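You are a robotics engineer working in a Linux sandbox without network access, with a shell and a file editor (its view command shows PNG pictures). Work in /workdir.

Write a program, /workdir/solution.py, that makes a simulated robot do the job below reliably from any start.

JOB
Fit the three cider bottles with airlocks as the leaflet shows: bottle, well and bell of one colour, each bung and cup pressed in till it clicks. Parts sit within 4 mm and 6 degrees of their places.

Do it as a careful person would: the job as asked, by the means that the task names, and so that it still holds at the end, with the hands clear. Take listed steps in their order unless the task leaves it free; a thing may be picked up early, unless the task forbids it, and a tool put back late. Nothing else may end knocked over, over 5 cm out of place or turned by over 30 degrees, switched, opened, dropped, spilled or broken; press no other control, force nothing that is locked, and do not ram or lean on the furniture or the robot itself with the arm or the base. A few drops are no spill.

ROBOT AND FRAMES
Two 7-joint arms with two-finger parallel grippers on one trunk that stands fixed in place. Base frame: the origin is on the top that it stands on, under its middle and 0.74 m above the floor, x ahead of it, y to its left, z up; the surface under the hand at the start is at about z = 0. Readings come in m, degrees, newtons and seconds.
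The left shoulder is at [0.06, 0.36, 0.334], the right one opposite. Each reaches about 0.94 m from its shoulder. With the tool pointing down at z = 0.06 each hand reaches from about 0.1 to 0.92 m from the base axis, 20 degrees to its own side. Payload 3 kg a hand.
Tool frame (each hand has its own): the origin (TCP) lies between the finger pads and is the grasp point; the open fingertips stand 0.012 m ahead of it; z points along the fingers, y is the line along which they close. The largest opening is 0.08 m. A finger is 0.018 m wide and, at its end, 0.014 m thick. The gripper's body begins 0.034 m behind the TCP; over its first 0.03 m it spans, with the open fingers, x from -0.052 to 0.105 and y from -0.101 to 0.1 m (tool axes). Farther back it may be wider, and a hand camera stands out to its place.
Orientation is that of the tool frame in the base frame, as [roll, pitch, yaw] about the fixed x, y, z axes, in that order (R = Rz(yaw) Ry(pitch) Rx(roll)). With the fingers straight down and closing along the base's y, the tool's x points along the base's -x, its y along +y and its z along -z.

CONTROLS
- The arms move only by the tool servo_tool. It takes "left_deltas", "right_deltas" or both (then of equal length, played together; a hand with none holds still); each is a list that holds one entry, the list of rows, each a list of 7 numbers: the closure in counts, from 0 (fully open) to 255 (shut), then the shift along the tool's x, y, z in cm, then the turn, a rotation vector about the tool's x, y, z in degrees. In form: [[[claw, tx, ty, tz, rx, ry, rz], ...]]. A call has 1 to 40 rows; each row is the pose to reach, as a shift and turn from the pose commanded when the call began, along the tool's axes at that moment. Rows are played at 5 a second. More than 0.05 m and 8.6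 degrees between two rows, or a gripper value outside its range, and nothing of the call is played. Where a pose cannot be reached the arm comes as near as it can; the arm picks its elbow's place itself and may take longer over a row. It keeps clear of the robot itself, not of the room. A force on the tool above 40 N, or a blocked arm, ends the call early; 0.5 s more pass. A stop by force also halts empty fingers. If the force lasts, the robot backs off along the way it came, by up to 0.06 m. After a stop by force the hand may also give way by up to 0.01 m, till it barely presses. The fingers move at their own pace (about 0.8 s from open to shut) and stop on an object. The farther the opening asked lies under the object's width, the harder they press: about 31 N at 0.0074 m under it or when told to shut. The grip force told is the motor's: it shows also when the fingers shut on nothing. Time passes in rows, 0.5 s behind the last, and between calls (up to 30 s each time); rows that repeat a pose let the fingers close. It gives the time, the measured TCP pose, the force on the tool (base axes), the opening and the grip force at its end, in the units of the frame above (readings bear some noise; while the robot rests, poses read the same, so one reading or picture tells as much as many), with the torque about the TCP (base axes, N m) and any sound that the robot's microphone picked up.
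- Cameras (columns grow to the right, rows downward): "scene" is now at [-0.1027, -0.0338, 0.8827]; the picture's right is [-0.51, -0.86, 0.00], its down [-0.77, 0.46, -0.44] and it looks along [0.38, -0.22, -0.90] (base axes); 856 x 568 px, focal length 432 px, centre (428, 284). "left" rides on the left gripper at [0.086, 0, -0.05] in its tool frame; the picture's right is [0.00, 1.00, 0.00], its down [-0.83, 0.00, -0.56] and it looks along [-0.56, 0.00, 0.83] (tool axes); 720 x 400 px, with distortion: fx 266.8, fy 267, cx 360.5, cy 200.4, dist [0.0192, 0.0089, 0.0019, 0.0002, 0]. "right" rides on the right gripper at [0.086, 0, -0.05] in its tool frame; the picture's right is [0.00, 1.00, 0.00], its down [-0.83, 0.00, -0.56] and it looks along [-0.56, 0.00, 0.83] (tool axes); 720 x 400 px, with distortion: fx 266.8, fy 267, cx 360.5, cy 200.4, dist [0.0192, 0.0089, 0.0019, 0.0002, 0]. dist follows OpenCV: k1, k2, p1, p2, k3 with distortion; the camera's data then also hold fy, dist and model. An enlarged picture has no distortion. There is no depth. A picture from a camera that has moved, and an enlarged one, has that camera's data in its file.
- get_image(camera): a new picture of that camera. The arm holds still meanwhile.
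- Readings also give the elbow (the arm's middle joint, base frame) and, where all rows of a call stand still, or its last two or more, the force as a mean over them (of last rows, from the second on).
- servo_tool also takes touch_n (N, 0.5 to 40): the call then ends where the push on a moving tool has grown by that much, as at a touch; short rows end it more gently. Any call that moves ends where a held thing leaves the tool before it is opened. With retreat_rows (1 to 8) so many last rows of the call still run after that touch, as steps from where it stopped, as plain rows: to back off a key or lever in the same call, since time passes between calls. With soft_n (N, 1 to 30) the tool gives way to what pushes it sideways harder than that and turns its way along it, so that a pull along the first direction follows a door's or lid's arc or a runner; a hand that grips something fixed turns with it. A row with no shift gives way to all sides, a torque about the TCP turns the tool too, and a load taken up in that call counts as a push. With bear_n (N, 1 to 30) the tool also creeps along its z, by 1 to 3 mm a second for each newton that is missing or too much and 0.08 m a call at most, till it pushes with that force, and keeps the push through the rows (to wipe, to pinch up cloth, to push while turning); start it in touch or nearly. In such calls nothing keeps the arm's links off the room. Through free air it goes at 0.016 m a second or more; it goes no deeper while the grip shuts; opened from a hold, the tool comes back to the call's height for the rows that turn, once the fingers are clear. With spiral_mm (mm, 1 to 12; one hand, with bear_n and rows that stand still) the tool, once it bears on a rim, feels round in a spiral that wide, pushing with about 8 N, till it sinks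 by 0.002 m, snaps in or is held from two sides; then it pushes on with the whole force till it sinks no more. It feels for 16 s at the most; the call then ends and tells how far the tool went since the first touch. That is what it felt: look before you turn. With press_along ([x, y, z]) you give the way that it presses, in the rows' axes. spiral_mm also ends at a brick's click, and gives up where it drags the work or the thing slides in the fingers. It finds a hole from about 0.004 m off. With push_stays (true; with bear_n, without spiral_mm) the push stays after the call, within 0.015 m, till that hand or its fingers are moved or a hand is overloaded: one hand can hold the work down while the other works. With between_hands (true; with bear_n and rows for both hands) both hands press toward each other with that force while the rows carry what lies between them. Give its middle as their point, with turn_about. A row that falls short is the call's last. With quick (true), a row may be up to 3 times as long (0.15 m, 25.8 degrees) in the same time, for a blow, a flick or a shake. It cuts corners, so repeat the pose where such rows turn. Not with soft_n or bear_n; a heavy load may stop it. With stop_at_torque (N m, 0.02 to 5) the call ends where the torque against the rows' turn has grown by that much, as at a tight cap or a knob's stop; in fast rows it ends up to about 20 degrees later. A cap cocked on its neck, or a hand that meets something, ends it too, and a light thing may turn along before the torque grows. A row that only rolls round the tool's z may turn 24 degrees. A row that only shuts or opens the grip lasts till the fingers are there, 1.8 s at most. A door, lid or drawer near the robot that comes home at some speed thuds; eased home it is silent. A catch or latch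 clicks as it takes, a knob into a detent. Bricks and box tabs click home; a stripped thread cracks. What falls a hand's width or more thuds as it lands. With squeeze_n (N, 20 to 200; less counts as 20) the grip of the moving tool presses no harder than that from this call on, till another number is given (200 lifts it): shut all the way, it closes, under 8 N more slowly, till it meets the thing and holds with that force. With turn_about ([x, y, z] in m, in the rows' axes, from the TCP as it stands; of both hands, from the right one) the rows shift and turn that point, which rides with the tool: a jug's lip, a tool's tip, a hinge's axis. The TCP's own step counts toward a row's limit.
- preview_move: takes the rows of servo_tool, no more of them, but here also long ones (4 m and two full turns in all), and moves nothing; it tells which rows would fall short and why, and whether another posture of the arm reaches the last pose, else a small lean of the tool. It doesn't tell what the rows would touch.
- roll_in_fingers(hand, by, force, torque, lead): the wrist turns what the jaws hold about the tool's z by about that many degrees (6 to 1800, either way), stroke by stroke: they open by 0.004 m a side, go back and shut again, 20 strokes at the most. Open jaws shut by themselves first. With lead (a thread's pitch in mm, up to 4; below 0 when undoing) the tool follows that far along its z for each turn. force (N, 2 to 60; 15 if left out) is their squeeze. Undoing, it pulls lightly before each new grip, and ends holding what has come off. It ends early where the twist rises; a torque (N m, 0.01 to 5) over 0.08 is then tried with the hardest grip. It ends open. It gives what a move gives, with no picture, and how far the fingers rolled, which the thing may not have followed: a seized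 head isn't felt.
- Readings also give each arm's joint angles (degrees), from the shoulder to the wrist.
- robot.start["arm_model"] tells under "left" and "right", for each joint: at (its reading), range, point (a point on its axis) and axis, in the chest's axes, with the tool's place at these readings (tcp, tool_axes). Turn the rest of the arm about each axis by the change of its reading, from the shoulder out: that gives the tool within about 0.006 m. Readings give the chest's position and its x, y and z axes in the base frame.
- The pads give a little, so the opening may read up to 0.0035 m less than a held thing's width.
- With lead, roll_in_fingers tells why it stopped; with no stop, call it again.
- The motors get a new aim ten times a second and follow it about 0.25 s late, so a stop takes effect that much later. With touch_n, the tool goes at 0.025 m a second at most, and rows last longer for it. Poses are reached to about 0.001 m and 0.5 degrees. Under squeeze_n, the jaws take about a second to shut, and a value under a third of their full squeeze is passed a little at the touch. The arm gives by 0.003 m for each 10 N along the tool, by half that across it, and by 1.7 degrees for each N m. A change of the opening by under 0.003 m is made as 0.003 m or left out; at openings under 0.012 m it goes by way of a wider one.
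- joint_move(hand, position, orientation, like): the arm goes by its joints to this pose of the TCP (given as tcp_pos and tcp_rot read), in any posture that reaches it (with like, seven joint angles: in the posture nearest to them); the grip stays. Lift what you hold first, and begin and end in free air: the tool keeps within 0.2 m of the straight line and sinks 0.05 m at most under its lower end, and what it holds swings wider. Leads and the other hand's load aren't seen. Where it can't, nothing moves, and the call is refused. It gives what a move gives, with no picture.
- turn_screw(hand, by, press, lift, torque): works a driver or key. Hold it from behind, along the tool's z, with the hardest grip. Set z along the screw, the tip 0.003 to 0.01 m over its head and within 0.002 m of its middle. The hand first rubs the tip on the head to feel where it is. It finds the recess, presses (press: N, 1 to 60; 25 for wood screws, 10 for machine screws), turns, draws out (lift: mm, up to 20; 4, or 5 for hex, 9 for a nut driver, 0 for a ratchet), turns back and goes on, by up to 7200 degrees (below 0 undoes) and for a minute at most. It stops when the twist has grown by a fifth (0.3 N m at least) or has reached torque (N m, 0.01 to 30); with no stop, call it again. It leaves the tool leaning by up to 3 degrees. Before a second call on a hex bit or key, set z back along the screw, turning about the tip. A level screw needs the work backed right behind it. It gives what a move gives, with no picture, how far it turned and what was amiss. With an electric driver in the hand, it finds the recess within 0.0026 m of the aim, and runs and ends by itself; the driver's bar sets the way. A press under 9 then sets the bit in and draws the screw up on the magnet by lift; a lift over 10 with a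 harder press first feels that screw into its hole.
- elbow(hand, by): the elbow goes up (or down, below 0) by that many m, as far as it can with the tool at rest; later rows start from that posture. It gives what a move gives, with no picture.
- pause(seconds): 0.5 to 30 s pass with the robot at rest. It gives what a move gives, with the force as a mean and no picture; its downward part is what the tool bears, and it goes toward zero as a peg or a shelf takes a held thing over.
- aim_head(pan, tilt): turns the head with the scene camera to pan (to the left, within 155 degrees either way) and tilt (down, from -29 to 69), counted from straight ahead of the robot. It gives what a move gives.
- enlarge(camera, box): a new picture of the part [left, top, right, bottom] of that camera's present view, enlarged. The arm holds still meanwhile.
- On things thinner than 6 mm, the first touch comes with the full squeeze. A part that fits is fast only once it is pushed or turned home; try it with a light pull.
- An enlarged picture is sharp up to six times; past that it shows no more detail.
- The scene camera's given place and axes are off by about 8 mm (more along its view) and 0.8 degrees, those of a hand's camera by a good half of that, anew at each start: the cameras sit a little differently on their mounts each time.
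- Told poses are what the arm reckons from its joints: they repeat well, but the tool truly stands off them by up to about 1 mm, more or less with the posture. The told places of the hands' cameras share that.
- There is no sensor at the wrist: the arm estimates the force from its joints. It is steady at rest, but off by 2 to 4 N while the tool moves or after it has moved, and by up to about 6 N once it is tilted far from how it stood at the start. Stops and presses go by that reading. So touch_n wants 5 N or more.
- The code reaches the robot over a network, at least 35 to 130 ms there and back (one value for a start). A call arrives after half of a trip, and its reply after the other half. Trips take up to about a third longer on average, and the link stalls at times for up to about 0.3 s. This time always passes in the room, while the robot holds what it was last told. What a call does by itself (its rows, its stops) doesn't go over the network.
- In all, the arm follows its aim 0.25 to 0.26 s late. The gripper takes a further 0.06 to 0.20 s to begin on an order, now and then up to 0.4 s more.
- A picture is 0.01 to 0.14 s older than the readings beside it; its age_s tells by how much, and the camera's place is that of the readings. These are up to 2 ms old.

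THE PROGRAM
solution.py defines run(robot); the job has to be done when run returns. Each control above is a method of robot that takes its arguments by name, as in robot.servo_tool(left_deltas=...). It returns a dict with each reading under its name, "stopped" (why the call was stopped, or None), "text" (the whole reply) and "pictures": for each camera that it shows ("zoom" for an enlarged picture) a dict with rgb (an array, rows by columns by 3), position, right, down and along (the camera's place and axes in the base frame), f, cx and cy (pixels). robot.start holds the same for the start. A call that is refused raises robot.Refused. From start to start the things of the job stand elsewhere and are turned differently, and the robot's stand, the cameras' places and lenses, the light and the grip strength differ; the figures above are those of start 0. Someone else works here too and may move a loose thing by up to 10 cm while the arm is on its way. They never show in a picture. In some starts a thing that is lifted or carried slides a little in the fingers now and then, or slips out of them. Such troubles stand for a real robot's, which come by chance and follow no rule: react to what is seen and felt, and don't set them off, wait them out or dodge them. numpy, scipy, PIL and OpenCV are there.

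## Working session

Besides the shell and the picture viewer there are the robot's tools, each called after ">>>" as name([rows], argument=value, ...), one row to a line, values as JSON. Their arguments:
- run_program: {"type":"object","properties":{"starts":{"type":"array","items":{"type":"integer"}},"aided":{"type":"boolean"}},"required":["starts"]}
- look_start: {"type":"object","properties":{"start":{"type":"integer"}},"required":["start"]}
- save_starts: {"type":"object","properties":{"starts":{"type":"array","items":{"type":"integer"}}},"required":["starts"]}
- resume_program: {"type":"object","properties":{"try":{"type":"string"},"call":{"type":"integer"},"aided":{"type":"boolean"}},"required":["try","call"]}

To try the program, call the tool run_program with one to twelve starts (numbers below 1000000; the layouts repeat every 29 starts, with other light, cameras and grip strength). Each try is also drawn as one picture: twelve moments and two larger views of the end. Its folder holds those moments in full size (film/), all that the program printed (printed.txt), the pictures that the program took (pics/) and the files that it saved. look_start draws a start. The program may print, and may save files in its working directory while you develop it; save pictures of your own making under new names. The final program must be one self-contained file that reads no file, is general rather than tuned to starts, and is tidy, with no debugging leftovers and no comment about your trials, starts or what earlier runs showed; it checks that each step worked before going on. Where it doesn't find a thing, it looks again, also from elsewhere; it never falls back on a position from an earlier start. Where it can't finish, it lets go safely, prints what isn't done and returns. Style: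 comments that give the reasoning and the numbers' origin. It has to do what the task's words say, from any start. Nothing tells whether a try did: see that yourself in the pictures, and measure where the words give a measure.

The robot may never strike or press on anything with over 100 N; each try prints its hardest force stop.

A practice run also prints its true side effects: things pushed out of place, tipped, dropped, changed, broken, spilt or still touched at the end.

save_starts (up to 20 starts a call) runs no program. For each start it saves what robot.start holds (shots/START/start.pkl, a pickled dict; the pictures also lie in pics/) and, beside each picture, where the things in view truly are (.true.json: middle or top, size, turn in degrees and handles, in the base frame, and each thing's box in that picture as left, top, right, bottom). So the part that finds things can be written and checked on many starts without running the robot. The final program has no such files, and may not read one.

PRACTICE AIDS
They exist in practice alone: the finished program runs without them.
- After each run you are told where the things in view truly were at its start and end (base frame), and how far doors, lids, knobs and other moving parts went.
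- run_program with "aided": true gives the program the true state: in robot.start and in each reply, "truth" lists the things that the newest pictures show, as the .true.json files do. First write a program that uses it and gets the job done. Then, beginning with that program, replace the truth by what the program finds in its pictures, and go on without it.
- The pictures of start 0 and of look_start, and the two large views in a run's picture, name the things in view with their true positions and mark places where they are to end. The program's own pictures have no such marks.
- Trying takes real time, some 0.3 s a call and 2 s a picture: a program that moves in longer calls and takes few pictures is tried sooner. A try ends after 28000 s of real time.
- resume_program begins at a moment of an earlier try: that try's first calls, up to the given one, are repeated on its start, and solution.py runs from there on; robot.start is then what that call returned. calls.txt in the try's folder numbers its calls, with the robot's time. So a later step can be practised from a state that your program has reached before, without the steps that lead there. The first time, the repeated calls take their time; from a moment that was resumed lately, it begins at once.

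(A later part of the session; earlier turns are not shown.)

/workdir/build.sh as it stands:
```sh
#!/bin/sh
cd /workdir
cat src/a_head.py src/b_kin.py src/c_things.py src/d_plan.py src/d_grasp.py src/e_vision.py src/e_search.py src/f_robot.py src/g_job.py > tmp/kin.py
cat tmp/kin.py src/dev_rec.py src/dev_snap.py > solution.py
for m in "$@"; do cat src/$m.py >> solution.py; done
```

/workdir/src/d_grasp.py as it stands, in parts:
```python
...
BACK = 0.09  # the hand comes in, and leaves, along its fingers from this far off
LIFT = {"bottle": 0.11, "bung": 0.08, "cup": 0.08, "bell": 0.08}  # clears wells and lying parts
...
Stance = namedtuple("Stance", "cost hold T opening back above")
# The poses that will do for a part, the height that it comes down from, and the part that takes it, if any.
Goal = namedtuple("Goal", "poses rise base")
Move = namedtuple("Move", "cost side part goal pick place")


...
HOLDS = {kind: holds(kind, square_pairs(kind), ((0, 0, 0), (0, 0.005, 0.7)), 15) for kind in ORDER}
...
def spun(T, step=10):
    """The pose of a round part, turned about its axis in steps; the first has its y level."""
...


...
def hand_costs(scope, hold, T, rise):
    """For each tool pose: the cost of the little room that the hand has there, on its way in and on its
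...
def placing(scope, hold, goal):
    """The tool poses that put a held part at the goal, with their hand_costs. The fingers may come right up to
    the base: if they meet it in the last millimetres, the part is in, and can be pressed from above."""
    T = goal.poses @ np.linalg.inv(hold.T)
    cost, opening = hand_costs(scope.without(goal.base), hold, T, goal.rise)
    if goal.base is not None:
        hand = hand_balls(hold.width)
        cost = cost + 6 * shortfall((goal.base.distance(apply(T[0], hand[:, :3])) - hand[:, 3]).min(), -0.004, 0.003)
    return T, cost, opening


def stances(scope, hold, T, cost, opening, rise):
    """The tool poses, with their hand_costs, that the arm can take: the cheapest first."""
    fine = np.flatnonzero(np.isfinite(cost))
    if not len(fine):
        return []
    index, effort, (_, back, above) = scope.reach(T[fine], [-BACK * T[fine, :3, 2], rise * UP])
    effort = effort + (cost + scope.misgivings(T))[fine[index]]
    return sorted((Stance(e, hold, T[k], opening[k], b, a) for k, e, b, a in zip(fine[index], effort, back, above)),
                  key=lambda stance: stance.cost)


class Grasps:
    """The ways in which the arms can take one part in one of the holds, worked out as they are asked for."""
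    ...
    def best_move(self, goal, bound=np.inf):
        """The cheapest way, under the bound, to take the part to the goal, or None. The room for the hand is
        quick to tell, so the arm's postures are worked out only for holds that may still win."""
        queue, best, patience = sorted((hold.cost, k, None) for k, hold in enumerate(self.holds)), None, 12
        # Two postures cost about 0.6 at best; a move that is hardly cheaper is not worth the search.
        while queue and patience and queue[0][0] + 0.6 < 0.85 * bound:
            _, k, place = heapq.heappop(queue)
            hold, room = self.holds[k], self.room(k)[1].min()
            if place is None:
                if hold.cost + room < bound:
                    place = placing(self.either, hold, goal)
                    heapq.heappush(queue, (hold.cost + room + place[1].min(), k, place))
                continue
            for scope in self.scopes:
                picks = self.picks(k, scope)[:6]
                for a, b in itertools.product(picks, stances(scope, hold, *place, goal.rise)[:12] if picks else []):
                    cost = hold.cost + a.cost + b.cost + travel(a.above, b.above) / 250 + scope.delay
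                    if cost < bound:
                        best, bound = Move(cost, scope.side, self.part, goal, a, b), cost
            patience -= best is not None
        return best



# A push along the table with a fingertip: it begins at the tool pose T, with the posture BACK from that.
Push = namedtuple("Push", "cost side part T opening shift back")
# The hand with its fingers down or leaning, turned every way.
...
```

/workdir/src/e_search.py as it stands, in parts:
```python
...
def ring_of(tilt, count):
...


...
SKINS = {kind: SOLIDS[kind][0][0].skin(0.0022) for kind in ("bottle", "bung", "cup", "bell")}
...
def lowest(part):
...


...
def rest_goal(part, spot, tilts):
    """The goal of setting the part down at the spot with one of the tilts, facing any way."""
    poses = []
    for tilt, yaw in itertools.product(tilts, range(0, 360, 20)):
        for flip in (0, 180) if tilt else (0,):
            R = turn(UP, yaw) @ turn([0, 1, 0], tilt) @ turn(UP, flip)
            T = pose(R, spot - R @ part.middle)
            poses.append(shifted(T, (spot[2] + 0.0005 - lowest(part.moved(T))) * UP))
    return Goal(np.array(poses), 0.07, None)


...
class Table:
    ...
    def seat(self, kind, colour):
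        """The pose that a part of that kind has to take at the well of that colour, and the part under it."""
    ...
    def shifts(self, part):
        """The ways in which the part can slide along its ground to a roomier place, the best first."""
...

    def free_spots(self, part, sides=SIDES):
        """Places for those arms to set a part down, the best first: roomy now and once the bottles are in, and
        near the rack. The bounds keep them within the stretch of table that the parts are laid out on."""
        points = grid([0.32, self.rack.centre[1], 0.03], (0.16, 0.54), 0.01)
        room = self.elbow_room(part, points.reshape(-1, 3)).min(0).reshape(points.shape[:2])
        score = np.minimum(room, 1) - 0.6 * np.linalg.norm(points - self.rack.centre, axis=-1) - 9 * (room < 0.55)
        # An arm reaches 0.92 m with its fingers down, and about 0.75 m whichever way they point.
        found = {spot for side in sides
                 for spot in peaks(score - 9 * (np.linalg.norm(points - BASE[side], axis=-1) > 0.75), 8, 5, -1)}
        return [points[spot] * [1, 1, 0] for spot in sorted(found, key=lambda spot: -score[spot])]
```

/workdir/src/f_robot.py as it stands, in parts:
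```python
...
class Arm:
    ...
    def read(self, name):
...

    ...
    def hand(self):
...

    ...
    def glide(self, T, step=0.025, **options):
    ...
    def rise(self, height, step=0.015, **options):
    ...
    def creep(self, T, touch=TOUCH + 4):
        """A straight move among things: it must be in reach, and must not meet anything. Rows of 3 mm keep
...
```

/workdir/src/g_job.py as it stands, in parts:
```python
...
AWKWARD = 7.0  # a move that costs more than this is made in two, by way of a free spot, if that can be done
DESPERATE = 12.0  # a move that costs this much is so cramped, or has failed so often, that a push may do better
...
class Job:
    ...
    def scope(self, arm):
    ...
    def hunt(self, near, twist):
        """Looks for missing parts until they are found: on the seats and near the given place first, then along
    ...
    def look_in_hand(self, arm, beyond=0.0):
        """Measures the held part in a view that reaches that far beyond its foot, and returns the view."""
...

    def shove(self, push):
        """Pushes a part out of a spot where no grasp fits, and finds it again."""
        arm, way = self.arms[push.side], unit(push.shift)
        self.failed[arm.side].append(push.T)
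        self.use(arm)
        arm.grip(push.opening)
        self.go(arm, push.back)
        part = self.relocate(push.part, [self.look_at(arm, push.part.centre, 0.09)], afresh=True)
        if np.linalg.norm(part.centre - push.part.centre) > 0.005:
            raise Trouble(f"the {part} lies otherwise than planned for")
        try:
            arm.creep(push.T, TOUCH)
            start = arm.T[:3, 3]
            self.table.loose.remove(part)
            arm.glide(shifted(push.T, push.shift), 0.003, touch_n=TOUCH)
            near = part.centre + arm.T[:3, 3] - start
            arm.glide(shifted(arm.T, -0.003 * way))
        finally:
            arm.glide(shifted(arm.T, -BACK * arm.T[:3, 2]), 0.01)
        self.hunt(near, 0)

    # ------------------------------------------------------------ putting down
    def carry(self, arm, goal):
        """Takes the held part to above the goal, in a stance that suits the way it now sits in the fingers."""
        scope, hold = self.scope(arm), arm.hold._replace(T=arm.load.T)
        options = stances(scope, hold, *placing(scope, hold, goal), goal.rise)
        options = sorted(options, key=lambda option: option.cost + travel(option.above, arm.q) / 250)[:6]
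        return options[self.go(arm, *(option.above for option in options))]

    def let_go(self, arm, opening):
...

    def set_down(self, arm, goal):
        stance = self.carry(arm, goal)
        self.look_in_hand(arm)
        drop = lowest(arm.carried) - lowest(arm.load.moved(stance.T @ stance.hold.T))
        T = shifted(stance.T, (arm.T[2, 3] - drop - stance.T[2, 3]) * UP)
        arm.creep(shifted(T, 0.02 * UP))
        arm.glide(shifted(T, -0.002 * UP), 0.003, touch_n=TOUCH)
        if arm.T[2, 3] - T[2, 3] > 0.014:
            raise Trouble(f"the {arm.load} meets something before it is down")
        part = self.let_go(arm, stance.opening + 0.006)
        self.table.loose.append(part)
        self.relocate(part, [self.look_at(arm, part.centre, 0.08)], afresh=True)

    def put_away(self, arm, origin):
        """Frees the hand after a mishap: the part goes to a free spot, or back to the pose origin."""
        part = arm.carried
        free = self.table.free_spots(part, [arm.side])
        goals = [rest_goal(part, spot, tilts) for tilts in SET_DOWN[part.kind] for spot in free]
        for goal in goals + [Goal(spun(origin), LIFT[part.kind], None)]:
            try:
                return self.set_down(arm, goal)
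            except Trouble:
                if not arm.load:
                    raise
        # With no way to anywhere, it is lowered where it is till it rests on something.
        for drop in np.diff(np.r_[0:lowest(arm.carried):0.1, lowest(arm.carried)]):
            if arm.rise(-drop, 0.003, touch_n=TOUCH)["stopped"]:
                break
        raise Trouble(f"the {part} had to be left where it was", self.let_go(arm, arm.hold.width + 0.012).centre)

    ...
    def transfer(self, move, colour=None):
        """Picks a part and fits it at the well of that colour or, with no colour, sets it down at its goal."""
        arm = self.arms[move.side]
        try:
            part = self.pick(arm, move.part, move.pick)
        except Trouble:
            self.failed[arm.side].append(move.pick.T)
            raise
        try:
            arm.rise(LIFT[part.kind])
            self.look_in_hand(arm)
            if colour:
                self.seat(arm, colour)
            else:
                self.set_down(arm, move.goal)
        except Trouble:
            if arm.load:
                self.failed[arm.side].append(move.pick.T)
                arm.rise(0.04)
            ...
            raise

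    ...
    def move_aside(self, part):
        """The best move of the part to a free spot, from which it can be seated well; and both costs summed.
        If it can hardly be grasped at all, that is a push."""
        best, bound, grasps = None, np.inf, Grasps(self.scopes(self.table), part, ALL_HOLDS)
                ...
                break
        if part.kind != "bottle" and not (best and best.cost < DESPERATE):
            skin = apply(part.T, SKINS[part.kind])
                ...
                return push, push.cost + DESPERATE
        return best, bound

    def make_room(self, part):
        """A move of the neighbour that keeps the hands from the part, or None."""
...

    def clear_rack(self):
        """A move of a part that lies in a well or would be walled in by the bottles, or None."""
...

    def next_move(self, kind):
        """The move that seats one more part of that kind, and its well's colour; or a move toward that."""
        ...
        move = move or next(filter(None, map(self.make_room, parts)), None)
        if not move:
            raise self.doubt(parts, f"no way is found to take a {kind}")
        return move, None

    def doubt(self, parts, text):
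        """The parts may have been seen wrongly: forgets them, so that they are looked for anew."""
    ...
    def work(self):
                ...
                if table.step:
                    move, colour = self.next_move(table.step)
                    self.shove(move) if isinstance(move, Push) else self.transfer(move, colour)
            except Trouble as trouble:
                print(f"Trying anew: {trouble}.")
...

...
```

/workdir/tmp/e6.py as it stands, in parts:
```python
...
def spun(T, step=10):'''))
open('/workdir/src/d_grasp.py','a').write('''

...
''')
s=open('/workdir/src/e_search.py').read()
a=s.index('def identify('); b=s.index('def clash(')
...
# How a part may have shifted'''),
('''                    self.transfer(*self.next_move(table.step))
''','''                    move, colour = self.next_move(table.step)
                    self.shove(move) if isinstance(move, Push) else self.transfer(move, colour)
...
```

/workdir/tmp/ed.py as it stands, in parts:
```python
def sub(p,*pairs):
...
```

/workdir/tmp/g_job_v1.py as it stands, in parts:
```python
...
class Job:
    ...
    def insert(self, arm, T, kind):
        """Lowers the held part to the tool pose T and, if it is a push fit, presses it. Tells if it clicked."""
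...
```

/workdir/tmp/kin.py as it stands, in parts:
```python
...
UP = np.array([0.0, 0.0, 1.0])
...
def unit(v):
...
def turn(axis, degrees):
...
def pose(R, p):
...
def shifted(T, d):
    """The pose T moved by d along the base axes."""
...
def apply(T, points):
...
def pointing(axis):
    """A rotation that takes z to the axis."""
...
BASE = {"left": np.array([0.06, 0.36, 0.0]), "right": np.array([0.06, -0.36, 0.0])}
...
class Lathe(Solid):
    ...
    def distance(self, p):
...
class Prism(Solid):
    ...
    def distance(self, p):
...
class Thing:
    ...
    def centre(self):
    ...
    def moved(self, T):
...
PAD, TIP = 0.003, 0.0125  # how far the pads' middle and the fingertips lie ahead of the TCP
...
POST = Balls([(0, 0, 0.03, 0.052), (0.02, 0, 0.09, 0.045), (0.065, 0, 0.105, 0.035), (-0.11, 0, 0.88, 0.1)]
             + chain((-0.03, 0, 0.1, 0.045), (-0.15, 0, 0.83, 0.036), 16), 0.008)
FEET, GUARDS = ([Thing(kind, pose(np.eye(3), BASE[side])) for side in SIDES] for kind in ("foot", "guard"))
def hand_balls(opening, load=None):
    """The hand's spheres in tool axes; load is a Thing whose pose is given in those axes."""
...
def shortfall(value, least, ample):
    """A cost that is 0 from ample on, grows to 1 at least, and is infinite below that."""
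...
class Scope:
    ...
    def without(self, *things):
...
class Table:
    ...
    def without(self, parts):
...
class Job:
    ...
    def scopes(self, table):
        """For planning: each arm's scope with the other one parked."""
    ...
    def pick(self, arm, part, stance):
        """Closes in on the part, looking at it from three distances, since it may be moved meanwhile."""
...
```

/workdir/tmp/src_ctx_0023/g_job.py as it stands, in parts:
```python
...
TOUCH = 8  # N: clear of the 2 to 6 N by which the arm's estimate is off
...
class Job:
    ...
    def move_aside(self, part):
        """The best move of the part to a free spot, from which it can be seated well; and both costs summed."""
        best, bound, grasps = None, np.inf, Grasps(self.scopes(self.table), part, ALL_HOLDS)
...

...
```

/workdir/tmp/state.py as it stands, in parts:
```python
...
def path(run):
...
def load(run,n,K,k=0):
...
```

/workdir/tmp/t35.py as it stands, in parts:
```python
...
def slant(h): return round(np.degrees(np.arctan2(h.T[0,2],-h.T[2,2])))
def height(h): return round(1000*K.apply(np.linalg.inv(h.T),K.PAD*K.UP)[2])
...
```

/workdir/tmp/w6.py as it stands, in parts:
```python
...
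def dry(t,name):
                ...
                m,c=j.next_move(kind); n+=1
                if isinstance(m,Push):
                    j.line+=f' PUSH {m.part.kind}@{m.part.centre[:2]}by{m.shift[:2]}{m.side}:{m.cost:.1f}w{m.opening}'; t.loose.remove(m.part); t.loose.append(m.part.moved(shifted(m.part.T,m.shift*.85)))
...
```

```bash
cd /workdir; cat > tmp/w9.py <<'EOF'
import sys,time,io,contextlib; sys.path.insert(0,'/workdir/tmp')
import kin as K, numpy as np, state, t35
from kin import *
np.set_printoptions(precision=3,suppress=True,linewidth=150)
for a in sys.argv[1:]:
    with contextlib.redirect_stdout(io.StringIO()): t=state.load(a,0,K).table
    j=t35.J(t); scopes=j.scopes(t)
    p=[p for p in t.loose if p.kind=='bung' and np.linalg.norm(p.centre[:2]-BASE['right'][:2])<0.14][0]
    print(a,p.centre)
    for q in t.loose:
        if q is not p and np.linalg.norm(q.centre-p.centre)<0.25: print('   near',q,q.centre,q.axis)
    for lean in (25,35,45,55):
      for yaw in (0,180):
        R=turn([0,1,0],lean)@turn(UP,yaw)@turn([1,0,0],180)
        for dy in (0.035,0,-0.04):
            T=pose(R,[p.centre[0],p.centre[1]+dy,0.012]-R@[0,0,TIP])
            hb=hand_balls(0); c=apply(T,hb[:,:3])
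            gs={str(getattr(o,'kind','post'))+str(i):(o.distance(c)-hb[:,3]-o.berth).min() for i,o in enumerate([POST,*GUARDS,*t.fixed,*t.parts]) if o is not p}
            gs['table']=(c[:,2]-hb[:,3]).min()
            reach=[ (sc.side,np.round(sc.without(p).reach(T[None],[])[1],1)) for sc in scopes]
            print(lean,yaw,dy,{k:round(float(v)*1000) for k,v in gs.items() if v<0.006},reach)
EOF
export OMP_NUM_THREADS=1 OPENBLAS_NUM_THREADS=1; python3 tmp/w9.py 027_start301 026_start291 | sed 's/array//g;s/, dtype=float64//g'
```

```text
027_start301 [ 0.184 -0.355  0.014]
   near green bell [ 0.281 -0.497  0.043] [-0.  0.  1.]
   near red bell [ 0.169 -0.158  0.028] [ 0.001 -0.     1.   ]
   near bung [ 0.316 -0.235  0.015] [-0.007 -1.     0.   ]
   near cup [ 0.25  -0.23   0.019] [ 0.991 -0.133 -0.   ]
25 0 0.035 {'guard2': 0, 'board5': -12} [('left', ([])), ('right', ([1.7, 1.8]))]
25 0 0 {'guard2': -4, 'board5': -1} [('left', ([])), ('right', ([1.8, 1.8]))]
25 0 -0.04 {'guard2': -1, 'board5': -12} [('left', ([])), ('right', ([1.7, 1.8]))]
25 180 0.035 {'guard2': -46, 'board5': 6, 'foot7': -3} [('left', ([])), ('right', ([2.8, 2.9]))]
25 180 0 {'guard2': -57, 'foot7': -13} [('left', ([])), ('right', ([3.5, 3.5]))]
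25 180 -0.04 {'guard2': -49, 'foot7': -5} [('left', ([])), ('right', ([3., 3.]))]
35 0 0.035 {'board5': -27, 'table': -2} [('left', ([1.7, 2.4])), ('right', ([]))]
35 0 0 {'board5': -17, 'table': -2} [('left', ([])), ('right', ([]))]
35 0 -0.04 {'board5': -27, 'table': -2} [('left', ([])), ('right', ([]))]
35 180 0.035 {'guard2': -29, 'board5': -1} [('left', ([2. , 2.8])), ('right', ([2.7, 2.7]))]
35 180 0 {'guard2': -37, 'board5': 6} [('left', ([])), ('right', ([3.2, 3.2]))]
35 180 -0.04 {'guard2': -31, 'board5': -1} [('left', ([])), ('right', ([2.8, 2.8]))]
45 0 0.035 {'board5': -29, 'cup19': 3, 'table': -23} [('left', ([0.7, 1. ])), ('right', ([1.3, 1.5]))]
45 0 0 {'board5': -29, 'table': -23} [('left', ([1. , 1.6])), ('right', ([1.6, 1.7]))]
45 0 -0.04 {'board5': -29, 'bell11': 2, 'table': -23} [('left', ([])), ('right', ([1.5, 1.6]))]
45 180 0.035 {'guard2': -9, 'board5': -6, 'cup19': 3} [('left', ([1.1, 1.1])), ('right', ([1.1, 1.1]))]
45 180 0 {'guard2': -16, 'board5': 2} [('left', ([1.5, 1.8])), ('right', ([1.3, 1.3]))]
45 180 -0.04 {'guard2': -11, 'board5': -11, 'bell11': 2} [('left', ([])), ('right', ([1.3, 1.4]))]
55 0 0.035 {'board5': -15, 'cup19': -6, 'table': -44} [('left', ([1.1, 1.1])), ('right', ([0.7, 0.7]))]
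55 0 0 {'board5': -10, 'cup19': 6, 'table': -44} [('left', ([1.2, 1.5])), ('right', ([0.6, 0.6]))]
55 0 -0.04 {'board5': -10, 'bell11': -11, 'table': -44} [('left', ([])), ('right', ([0.8, 0.8]))]
55 180 0.035 {'guard2': 5, 'board5': -12, 'cup19': -6, 'table': 3} [('left', ([1.1, 1.2])), ('right', ([0.5, 0.6]))]
55 180 0 {'guard2': 4, 'board5': -12, 'cup19': 6, 'table': 3} [('left', ([1.2, 1.6])), ('right', ([0.5, 0.5]))]
55 180 -0.04 {'guard2': 4, 'board5': -12, 'bell11': -11, 'table': 3} [('left', ([])), ('right', ([0.6, 0.6]))]
026_start291 [ 0.173 -0.336  0.016]
   near red bell [ 0.177 -0.172  0.028] [0. 0. 1.]
   near bung [ 0.38  -0.429  0.016] [-0.  0.  1.]
   near cup [ 0.163 -0.267  0.019] [ 0.97  -0.242  0.   ]
25 0 0.035 {'guard2': -2, 'board5': 4, 'cup17': -4} [('left', ([1.1, 2. ])), ('right', ([1.6, 1.7]))]
25 0 0 {'guard2': -13, 'board5': -10} [('left', ([3.5, 4. ])), ('right', ([1.7, 1.8]))]
25 0 -0.04 {'guard2': -14, 'board5': 4} [('left', ([])), ('right', ([1.8, 1.8]))]
25 180 0.035 {'guard2': -44, 'foot7': -1, 'cup17': -4} [('left', ([2.7, 3. ])), ('right', ([2.5, 2.6]))]
25 180 0 {'guard2': -63, 'foot7': -19} [('left', ([])), ('right', ([]))]
25 180 -0.04 {'guard2': -65, 'foot7': -21} [('left', ([])), ('right', ([]))]
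35 0 0.035 {'board5': -17, 'cup17': -7, 'table': -2} [('left', ([0.9, 1.5])), ('right', ([]))]
35 0 0 {'guard2': 0, 'board5': -21, 'table': -2} [('left', ([2.1, 2.6])), ('right', ([]))]
35 0 -0.04 {'guard2': -1, 'board5': -17, 'table': -2} [('left', ([])), ('right', ([]))]
35 180 0.035 {'guard2': -29, 'board5': 5, 'cup17': -7} [('left', ([2. , 2.2])), ('right', ([]))]
35 180 0 {'guard2': -44, 'board5': -2, 'foot7': 2} [('left', ([])), ('right', ([]))]
35 180 -0.04 {'guard2': -46, 'board5': 5, 'foot7': 0} [('left', ([])), ('right', ([]))]
45 0 0.035 {'board5': -29, 'cup17': -10, 'table': -23} [('left', ([0.7, 0.8])), ('right', ([1.6, 1.8]))]
45 0 0 {'guard2': 4, 'board5': -29, 'table': -23} [('left', ([1.2, 1.2])), ('right', ([2.2, 2.3]))]
45 0 -0.04 {'guard2': 3, 'board5': -29, 'table': -23} [('left', ([1.9, 2.5])), ('right', ([2.4, 2.6]))]
45 180 0.035 {'guard2': -11, 'board5': 1, 'cup17': -10} [('left', ([1.1, 1.2])), ('right', ([1.2, 1.3]))]
45 180 0 {'guard2': -24, 'board5': -13} [('left', ([1.9, 1.9])), ('right', ([1.6, 1.7]))]
45 180 -0.04 {'guard2': -25, 'board5': 1} [('left', ([2.3, 2.8])), ('right', ([1.6, 1.8]))]
55 0 0.035 {'board5': -10, 'cup17': -10, 'table': -44} [('left', ([1., 1.])), ('right', ([0.7, 0.7]))]
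55 0 0 {'guard2': 5, 'board5': -10, 'table': -44} [('left', ([1.3, 1.3])), ('right', ([1., 1.]))]
55 0 -0.04 {'guard2': 4, 'board5': -10, 'table': -44} [('left', ([])), ('right', ([0.8, 0.8]))]
55 180 0.035 {'guard2': 4, 'board5': -12, 'cup17': -10, 'table': 3} [('left', ([1., 1.])), ('right', ([0.5, 0.6]))]
55 180 0 {'guard2': -3, 'board5': -12, 'table': 3} [('left', ([1.3, 1.3])), ('right', ([0.8, 0.8]))]
55 180 -0.04 {'guard2': -5, 'board5': -12, 'table': 3} [('left', ([])), ('right', ([0.6, 0.6]))]
```

```bash
cd /workdir; cp -r src tmp/src_ctx_0140; cat > tmp/e7.py <<'EOF'
import sys; sys.path.insert(0,'/workdir/tmp')
from ed import sub
s=open('/workdir/src/d_grasp.py').read()
s=s[:s.index('\n# A push along the table with a fingertip')].rstrip('\n')+'\n\n'
open('/workdir/src/d_grasp.py','w').write(s)
sub('d_grasp',
('''# The poses that will do for a part, the height that it comes down from, and the part that takes it, if any.
Goal = namedtuple("Goal", "poses rise base")
''','''# The poses that will do for a part, the height that it comes down from, and the part that takes it, if any.
# A part that serves as a stick goes on from there by a level sweep, and drives the pushed part before it.
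Goal = namedtuple("Goal", "poses rise base sweep pushed", defaults=[None, np.zeros(3), None])
'''),
('''        cost = cost + 6 * shortfall((goal.base.distance(apply(T[0], hand[:, :3])) - hand[:, 3]).min(), -0.004, 0.003)
''','''        cost = cost + 6 * shortfall((goal.base.distance(apply(T[0], hand[:, :3])) - hand[:, 3]).min(), -0.004, 0.003)
    for share in (0.25, 0.5, 0.75, 1) if goal.pushed else ():
        cost = np.maximum(cost, hand_costs(scope, hold, shifted(T, share * goal.sweep), goal.rise)[0])
'''),
('''def stances(scope, hold, T, cost, opening, rise):''','''def stances(scope, hold, T, cost, opening, rise, sweep=np.zeros(3)):'''),
('''    index, effort, (_, back, above) = scope.reach(T[fine], [-BACK * T[fine, :3, 2], rise * UP])
''','''    shifts = [-BACK * T[fine, :3, 2], rise * UP] + [sweep] * bool(sweep.any())
    index, effort, (_, back, above, *_) = scope.reach(T[fine], shifts)
'''),
('''                for a, b in itertools.product(picks, stances(scope, hold, *place, goal.rise)[:12] if picks else []):
''','''                places = stances(scope, hold, *place, goal.rise, goal.sweep)[:12] if picks else []
                for a, b in itertools.product(picks, places):
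'''))
sub('e_search',
('Goal(np.array(poses), 0.07, None)','Goal(np.array(poses), 0.07)'),
('''    def free_spots(self, part''','''    def push_goal(self, stick, flip, part, sweep):
        """The goal of holding the stick, upright or turned over by flip (degrees), behind the part and 6 mm over
        its ground, so that it can push the part by the sweep; or None. It keeps as near the middle as it can."""
        way, skin = unit(sweep), apply(part.T, SKINS[part.kind])
        behind = skin.mean(0) + way * (((skin - skin.mean(0)) @ way).min() - 0.008)
        things = [thing for thing in self.fixed + self.parts + [POST] if thing not in (stick, part)]
        for aside in (0, 0.005, -0.005, 0.01, -0.01):
            poses = []
            for axis in [UP, *ring_of(12, 8), *ring_of(24, 8)]:
                R = pointing(axis) @ turn([1, 0, 0], flip)
                points = SKINS[stick.kind][::4] @ R.T
                end = points[points[:, 2] < points[:, 2].min() + 0.02]
                foot = behind + aside * np.cross(UP, way) - end.mean(0) - way * ((end - end.mean(0)) @ way).max()
                foot[2] = skin[:, 2].min() + 0.006 - end[:, 2].min()
                path = np.concatenate([points + foot + share * sweep for share in np.linspace(0, 1, 7)])
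                if min(thing.distance(path).min() for thing in things) > 0.003:
                    poses += list(spun(pose(R, foot), 15))
            if poses:
                return Goal(np.array(poses), 0.07, None, sweep, part)
        return None

    def free_spots(self, part'''))
g=open('/workdir/src/g_job.py').read()
a=g.index('    def shove(self, push):'); b=g.index('    # ------------------------------------------------------------ putting down')
g=g[:a]+g[b:]
a=g.index('        if part.kind != "bottle" and not (best and best.cost < DESPERATE):'); b=g.index('        return best, bound\n\n    def make_room')
g=g[:a]+g[b:]
open('/workdir/src/g_job.py','w').write(g)
sub('g_job',
('''from which it can be seated well; and both costs summed.
        If it can hardly be grasped at all, that is a push."""''','''from which it can be seated well; and both costs summed."""'''),
('''*placing(scope, hold, goal), goal.rise)''','''*placing(scope, hold, goal), goal.rise, goal.sweep)'''),
('''    def set_down(self, arm, goal):
        stance = self.carry(arm, goal)
        self.look_in_hand(arm)
        drop = lowest(arm.carried) - lowest(arm.load.moved(stance.T @ stance.hold.T))
        T = shifted(stance.T, (arm.T[2, 3] - drop - stance.T[2, 3]) * UP)
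        arm.creep(shifted(T, 0.02 * UP))
''','''    def bring_down(self, arm, goal):
        """Takes the held part to 20 mm over the goal. Returns the stance, and the tool pose that has it there."""
        stance = self.carry(arm, goal)
        self.look_in_hand(arm)
        drop = lowest(arm.carried) - lowest(arm.load.moved(stance.T @ stance.hold.T))
        T = shifted(stance.T, (arm.T[2, 3] - drop - stance.T[2, 3]) * UP)
        arm.creep(shifted(T, 0.02 * UP))
        return stance, T

    def set_down(self, arm, goal):
        stance, T = self.bring_down(arm, goal)
'''),
('''    def put_away(self, arm, origin):
        """Frees the hand after a mishap: the part goes to a free spot, or back to the pose origin."""''',
'''    def rake(self, arm, goal, origin):
        """Pushes a part with the held one, puts that away, and finds the pushed one again. What lies about weighs
        next to nothing, so a push that can be felt means a jam, and ends the sweep."""
        _, T = self.bring_down(arm, goal)
        self.table.loose.remove(goal.pushed)
        arm.creep(T, TOUCH)
        arm.glide(shifted(T, goal.sweep), 0.003, touch_n=TOUCH)
        near = goal.pushed.centre + arm.T[:3, 3] - T[:3, 3]
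        arm.rise(goal.rise)
        self.put_away(arm, origin)
        self.hunt(near, 0)

    def put_away(self, arm, origin):
        """Frees the hand: the part goes to a free spot, or back to the pose origin."""'''),
('Goal(spun(origin), LIFT[part.kind], None)','Goal(spun(origin), LIFT[part.kind])'),
('''        """Picks a part and fits it at the well of that colour or, with no colour, sets it down at its goal."""''',
'''        """Picks a part and fits it at the well of that colour or, with no colour, takes it to the move's goal."""'''),
('''                self.seat(arm, colour)
            else:''','''                self.seat(arm, colour)
            elif move.goal.pushed:
                self.rake(arm, move.goal, part.T)
            else:'''),
('''    def clear_rack(self):''','''    def raking(self, part):
        """A move that pushes the part to a roomier place, or None. Where no grasp fits, a fingertip has no room
        either, so a cup or a bell serves as a stick: a cup's wide mouth keeps a round part before it best."""
        table, best = self.table, None
        sticks = [Grasps(self.scopes(table), stick, HOLDS) for stick in table.loose
                  if stick.kind in ("cup", "bell") and stick is not part and part.kind != "bottle"]
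        for sweep, flip in itertools.product(table.shifts(part)[:12], (180, 0)):
            for grasps in sticks:
                goal = table.push_goal(grasps.part, flip, part, sweep)
                best = goal and grasps.best_move(goal, best.cost if best else DESPERATE) or best
            if best and best.cost < AWKWARD:
                break
        return best

    def clear_rack(self):'''),
('''        if not move:
            raise self.doubt(parts, f"no way is found to take a {kind}")''','''        if not move or move.cost > DESPERATE:
            move = next(filter(None, map(self.raking, parts)), move)
        if not move:
            raise self.doubt(parts, f"no way is found to take a {kind}")'''),
('''                    move, colour = self.next_move(table.step)
                    self.shove(move) if isinstance(move, Push) else self.transfer(move, colour)
''','''                    self.transfer(*self.next_move(table.step))
'''))
EOF
python3 tmp/e7.py; grep -n "def ring_of" -A4 src/e_search.py; cat src/dev_main.py src/dev_snap.py; cat tmp/t35.py | head -50
```

```text
116:def ring_of(tilt, count):
117-    return [turn(UP, 360 * k / count) @ turn([0, 1, 0], tilt) @ UP for k in range(count)]
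118-
119-
120-# Directions that a part's axis may have, some 20 degrees apart.


def _truth(rec, part):
    ts = [t for t in (getattr(rec, 'seen', None) or []) if part.kind in t['name'] and (not part.colour or part.colour in t['name'])]
    if not ts:
        return ''
    t = min(ts, key=lambda t: np.linalg.norm(np.array(t.get('middle', t.get('centre'))) - part.centre))
    c = np.array(t.get('middle', t.get('centre')))
    return f"err {np.round((part.centre - c) * 1000, 1)} tilt {angle_between(part.axis, UP):.1f}/{t.get('tilt')}"


_job = []
def _snap(tag):
    if len(_job) == 1: _job.append(open('snap.pkl', 'wb'))
    if _job: snapshot(_job[0], _job[0].robot.n, tag, _job[1])


def _wrap(name, after, snap=False):
    f = getattr(Job, name)
    def g(self, *a, **k):
        if snap: _snap(name)
        r = f(self, *a, **k)
        dev(f'[{self.robot.n}] t={self.arms["left"].readings["t"]:.0f}', name, after(self, r, *a))
        return r
    setattr(Job, name, g)


def _sup(s, arm, v): return fit(arm.carried, [v], (0.0005,), (1e-5,) * 6)[1]
def _slant(T): return round(math.degrees(math.atan2(T[0, 2], -T[2, 2])))
def _height(T): return round(1000 * apply(np.linalg.inv(T), PAD * UP)[2], 1)
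_wrap('survey', lambda s, r: [(str(p), np.round(p.centre, 3).tolist(), round(angle_between(p.axis, UP))) for p in s.table.loose])
_wrap('hunt', lambda s, r, *a: f'missing {s.table.missing()} cpu {time.process_time():.0f}', True)
_wrap('relocate', lambda s, r, p, v, *a: f'{r} {_truth(s.robot, r)} sup {fit(r, v, (0.0007,), (1e-5,) * 6)[1]:.2f}', True)
_wrap('held', lambda s, r, arm, v: f'{"SLIP " * (arm.hold.T is arm.load.T)}sup {_sup(s, arm, v):.2f} slant {_slant(arm.load.T)} h {_height(arm.load.T)} y {arm.load.T[1, 3] * 1000:.1f}/{arm.load.T[1, 2]:.2f} w {arm.opening:.4f} g {arm.read("grip_force")} {_truth(s.robot, arm.carried)}', True)
_wrap('proud', lambda s, r, kind, colour, v, *a: f'{kind} {colour} {None if r is None else round(r * 1000, 1)} sup {s.table.measure(kind, colour, v)[1]:.2f} col {colour_match(s.table.seated[kind, colour], v, []) if v else 0:.2f} {_truth(s.robot, s.table.seated[kind, colour])}', True)
_wrap('enter', lambda s, r, arm, T: f'{r} short {np.round((arm.T[:3, 3] - T[:3, 3]) * 1000, 1)} F {arm.force}')
_wrap('press_home', lambda s, r, *a: r)
_wrap('line_up', lambda s, r, arm, c: (lambda b: b and f'base {_truth(s.robot, b)}')(s.table.seat(arm.load.kind, c)[1]))
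_press = Arm.press
def _pr(self, force, floor):
    n = self.robot.n; _press(self, force, floor)
    dev(f'[{self.robot.n}] press {force} steps {self.robot.n - n} above floor {(self.T[2, 3] - floor) * 1000:.1f} F {self.force}')
Arm.press = _pr
_transfer = Job.transfer
def _tr(self, move, colour=None):
    _snap('move')
    dev(f'[{self.robot.n}] MOVE {move.part} at {np.round(move.part.centre, 3)} tilt {angle_between(move.part.axis, UP):.0f} -> {colour or np.round(move.place.T[:3, 3], 3)} {move.side} cost {move.cost:.1f} slant {_slant(move.pick.hold.T)} h {_height(move.pick.hold.T)} cpu {time.process_time():.0f}')
    return _transfer(self, move, colour)
Job.transfer = _tr


_shove = Job.shove
def _sh(self, push):
    _snap('move')
    dev(f'[{self.robot.n}] MOVE PUSH {push.part} at {np.round(push.part.centre, 3)} by {np.round(push.shift, 3)} {push.side} cost {push.cost:.1f} w {push.opening} cpu {time.process_time():.0f}')
    return _shove(self, push)
Job.shove = _sh


_init = Trouble.__init__
def _ti(self, text, near=None):
    _init(self, text, near)
    if _dev: dev('TROUBLE', text, near); _snap(text)
Trouble.__init__ = _ti


def run(robot):
    _job[:] = [Job(Recorder(robot))]
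    _job[0].run()
def snapshot(job, n, tag, f):
    th = lambda t: t and (t.kind, t.T, t.colour)
    t = job.table
    if t:
        pickle.dump(dict(n=n, tag=tag, colours=t.colours, fixed=[th(x) for x in t.fixed[:3]], loose=[th(x) for x in t.loose],
            seated={k: th(v) for k, v in t.seated.items()}, failed=job.failed, passed=job.passed, active=job.active.side,
            readings={k: v for k, v in job.active.readings.items() if k != 'pictures'},
            arms={s: dict(claw=a.claw, hold=a.hold and tuple(a.hold), load=th(a.load), mount=a.mount, grey=a.grey) for s, a in job.arms.items()}), f); f.flush()
import sys,time,pickle; sys.path.insert(0,'/workdir/tmp')
import kin as K, numpy as np, rec
from kin import *
def slant(h): return round(np.degrees(np.arctan2(h.T[0,2],-h.T[2,2])))
def height(h): return round(1000*K.apply(np.linalg.inv(h.T),K.PAD*K.UP)[2])
class J(K.Job):
    def __init__(s,t): s.table=t; s.failed={x:[] for x in K.SIDES}; s.passed=[]; s.line=''; s.active=type('A',(),{'side':'right'}); s.n=0; s.worst=0
    def transfer(s,m,colour=None):
        t=s.table; t.loose.remove(m.part); p=m.part.moved(m.place.T@m.place.hold.T); s.active.side=m.side; s.n+=not colour
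        if m.cost>7: s.line+=f" {m.part.kind[:3]}{'' if colour else '>'}:{m.cost:.0f}"+('p' if m.pick.hold.pinch else '')+('s%d'%np.degrees(np.arcsin(np.clip(m.pick.hold.T[1,2],-1,1))) if abs(m.pick.hold.T[1,2])>.1 else '')
        if colour: t.seated[p.kind,colour]=p
        else: t.loose.append(p)
def layout(seed):
    run=rec.RUNS[seed%16]; rng=np.random.default_rng(seed)
    P=[K.Thing(*a) for a in pickle.load(open(f'/workdir/tmp/things_{run}.pkl','rb'))]
    t=K.Table(P[0],('red','yellow','green'),P[1],P[2])
    if seed<16: t.loose=P[3:]; return t
    t.loose=[p for p in P[3:] if p.kind=='bottle']
    for p in P[3:]:
        while p.kind!='bottle':
            q=tilted(p,min(RESTS[p.kind],key=lambda a:abs(a-angle_between(p.axis,UP)))); R=turn(UP,rng.uniform(0,360))
            q=q.moved(pose(R,q.centre-R@q.centre+np.r_[rng.normal(0,.03,2),0])@q.T); c=q.centre
            z=max([0]+[h for o,h in((t.rack,.016),(t.fixed[2],.015)) if o.distance(c[None]*[1,1,0]+.007*UP)[0]<0])
            q=q.moved(shifted(q.T,(z+.0005-lowest(q))*UP)); S=apply(q.T,SKINS[q.kind])
            if min(o.distance(S).min() for o in t.fixed+t.loose+[POST])>-.0005 and min(np.hypot(S[:,0]-.06,S[:,1]-y).min() for y in(.36,-.36))>.1 and .12<c[0]<.565: t.loose.append(q); break
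    return t
def dry(seed):
    t=layout(seed); t0=time.time(); j=J(t); n=0
    try:
        for kind in K.ORDER:
            while any(p.kind==kind for p in t.loose):
                j.transfer(*j.next_move(kind)); n+=1
                if n>28: raise Trouble('endless')
            for c in K.COLOURS: t.seated.setdefault((kind,c),K.Thing(kind,t.seat(kind,c)[0]))
    except K.Trouble as e: j.line+=f' !!{e} '+str([(np.round(p.centre,3).tolist(),round(K.angle_between(p.axis,K.UP))) for p in t.loose if p.kind in str(e)][:3])
    print(seed,'%.0fs'%(time.time()-t0),'aside',j.n,j.line,flush=True); return j
if __name__=='__main__':
    for a in sys.argv[1:]: dry(int(a))
```

```bash
cd /workdir; python3 - <<'EOF'
s=open('src/dev_main.py').read()
a=s.index('_shove = Job.shove'); b=s.index('_init = Trouble')
s=s[:a]+s[b:]
s=s.replace("MOVE {move.part} at","MOVE {move.part} {move.goal.pushed and f'PUSHES {move.goal.pushed} by {np.round(move.goal.sweep, 3)} ' or ''}at")
open('src/dev_main.py','w').write(s)
s=open('tmp/w6.py').read()
a=s.index("                if isinstance(m,Push):"); b=s.index("                if n>28")
s=s[:a]+'''                if m.goal.pushed:
                    p=m.goal.pushed; j.line+=f' PUSH {p.kind}@{p.centre[:2]}by{m.goal.sweep[:2]} with {m.part}@{m.part.centre[:2]} axis {(m.place.T@m.place.hold.T)[:3,2]} tool z {m.place.T[:3,2]} {m.side}:{m.cost:.1f} slant {t35.slant(m.pick.hold)} h {t35.height(m.pick.hold)} {time.time()-t0:.0f}s'; t.loose.remove(p); t.loose.append(p.moved(shifted(p.T,m.goal.sweep*.8)))
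                else: j.transfer(m,c)
'''+s[b:]
open('tmp/w6.py','w').write(s)
EOF
./build.sh dev_main; export OMP_NUM_THREADS=1 OPENBLAS_NUM_THREADS=1; (timeout 560 python3 tmp/w6.py 027_start301 > tmp/o1.txt 2>&1 &  timeout 560 python3 tmp/w6.py 026_start291 > tmp/o2.txt 2>&1; wait); cat tmp/o1.txt tmp/o2.txt
```

```text
027_start301 136s aside 2  PUSH bung@[ 0.184 -0.355]by[-0.014 -0.109] with cup@[0.48  0.279] axis [-0.288 -0.288 -0.914] tool z [-0.945  0.142 -0.295] right:5.8 slant -120 h 9 73s PUSH bung@[ 0.172 -0.442]by[-0.042 -0.102] with green bell@[ 0.281 -0.497] axis [0.407 0.    0.914] tool z [-0.809 -0.    -0.588] right:0.8 slant 30 h 54 117s
026_start291 154s aside 3  PUSH bung@[ 0.173 -0.336]by[ 0.042 -0.102] with green bell@[ 0.403 -0.113] axis [0.407 0.    0.914] tool z [-0.744 -0.5   -0.443] right:3.8 slant 45 h 58 137s
```

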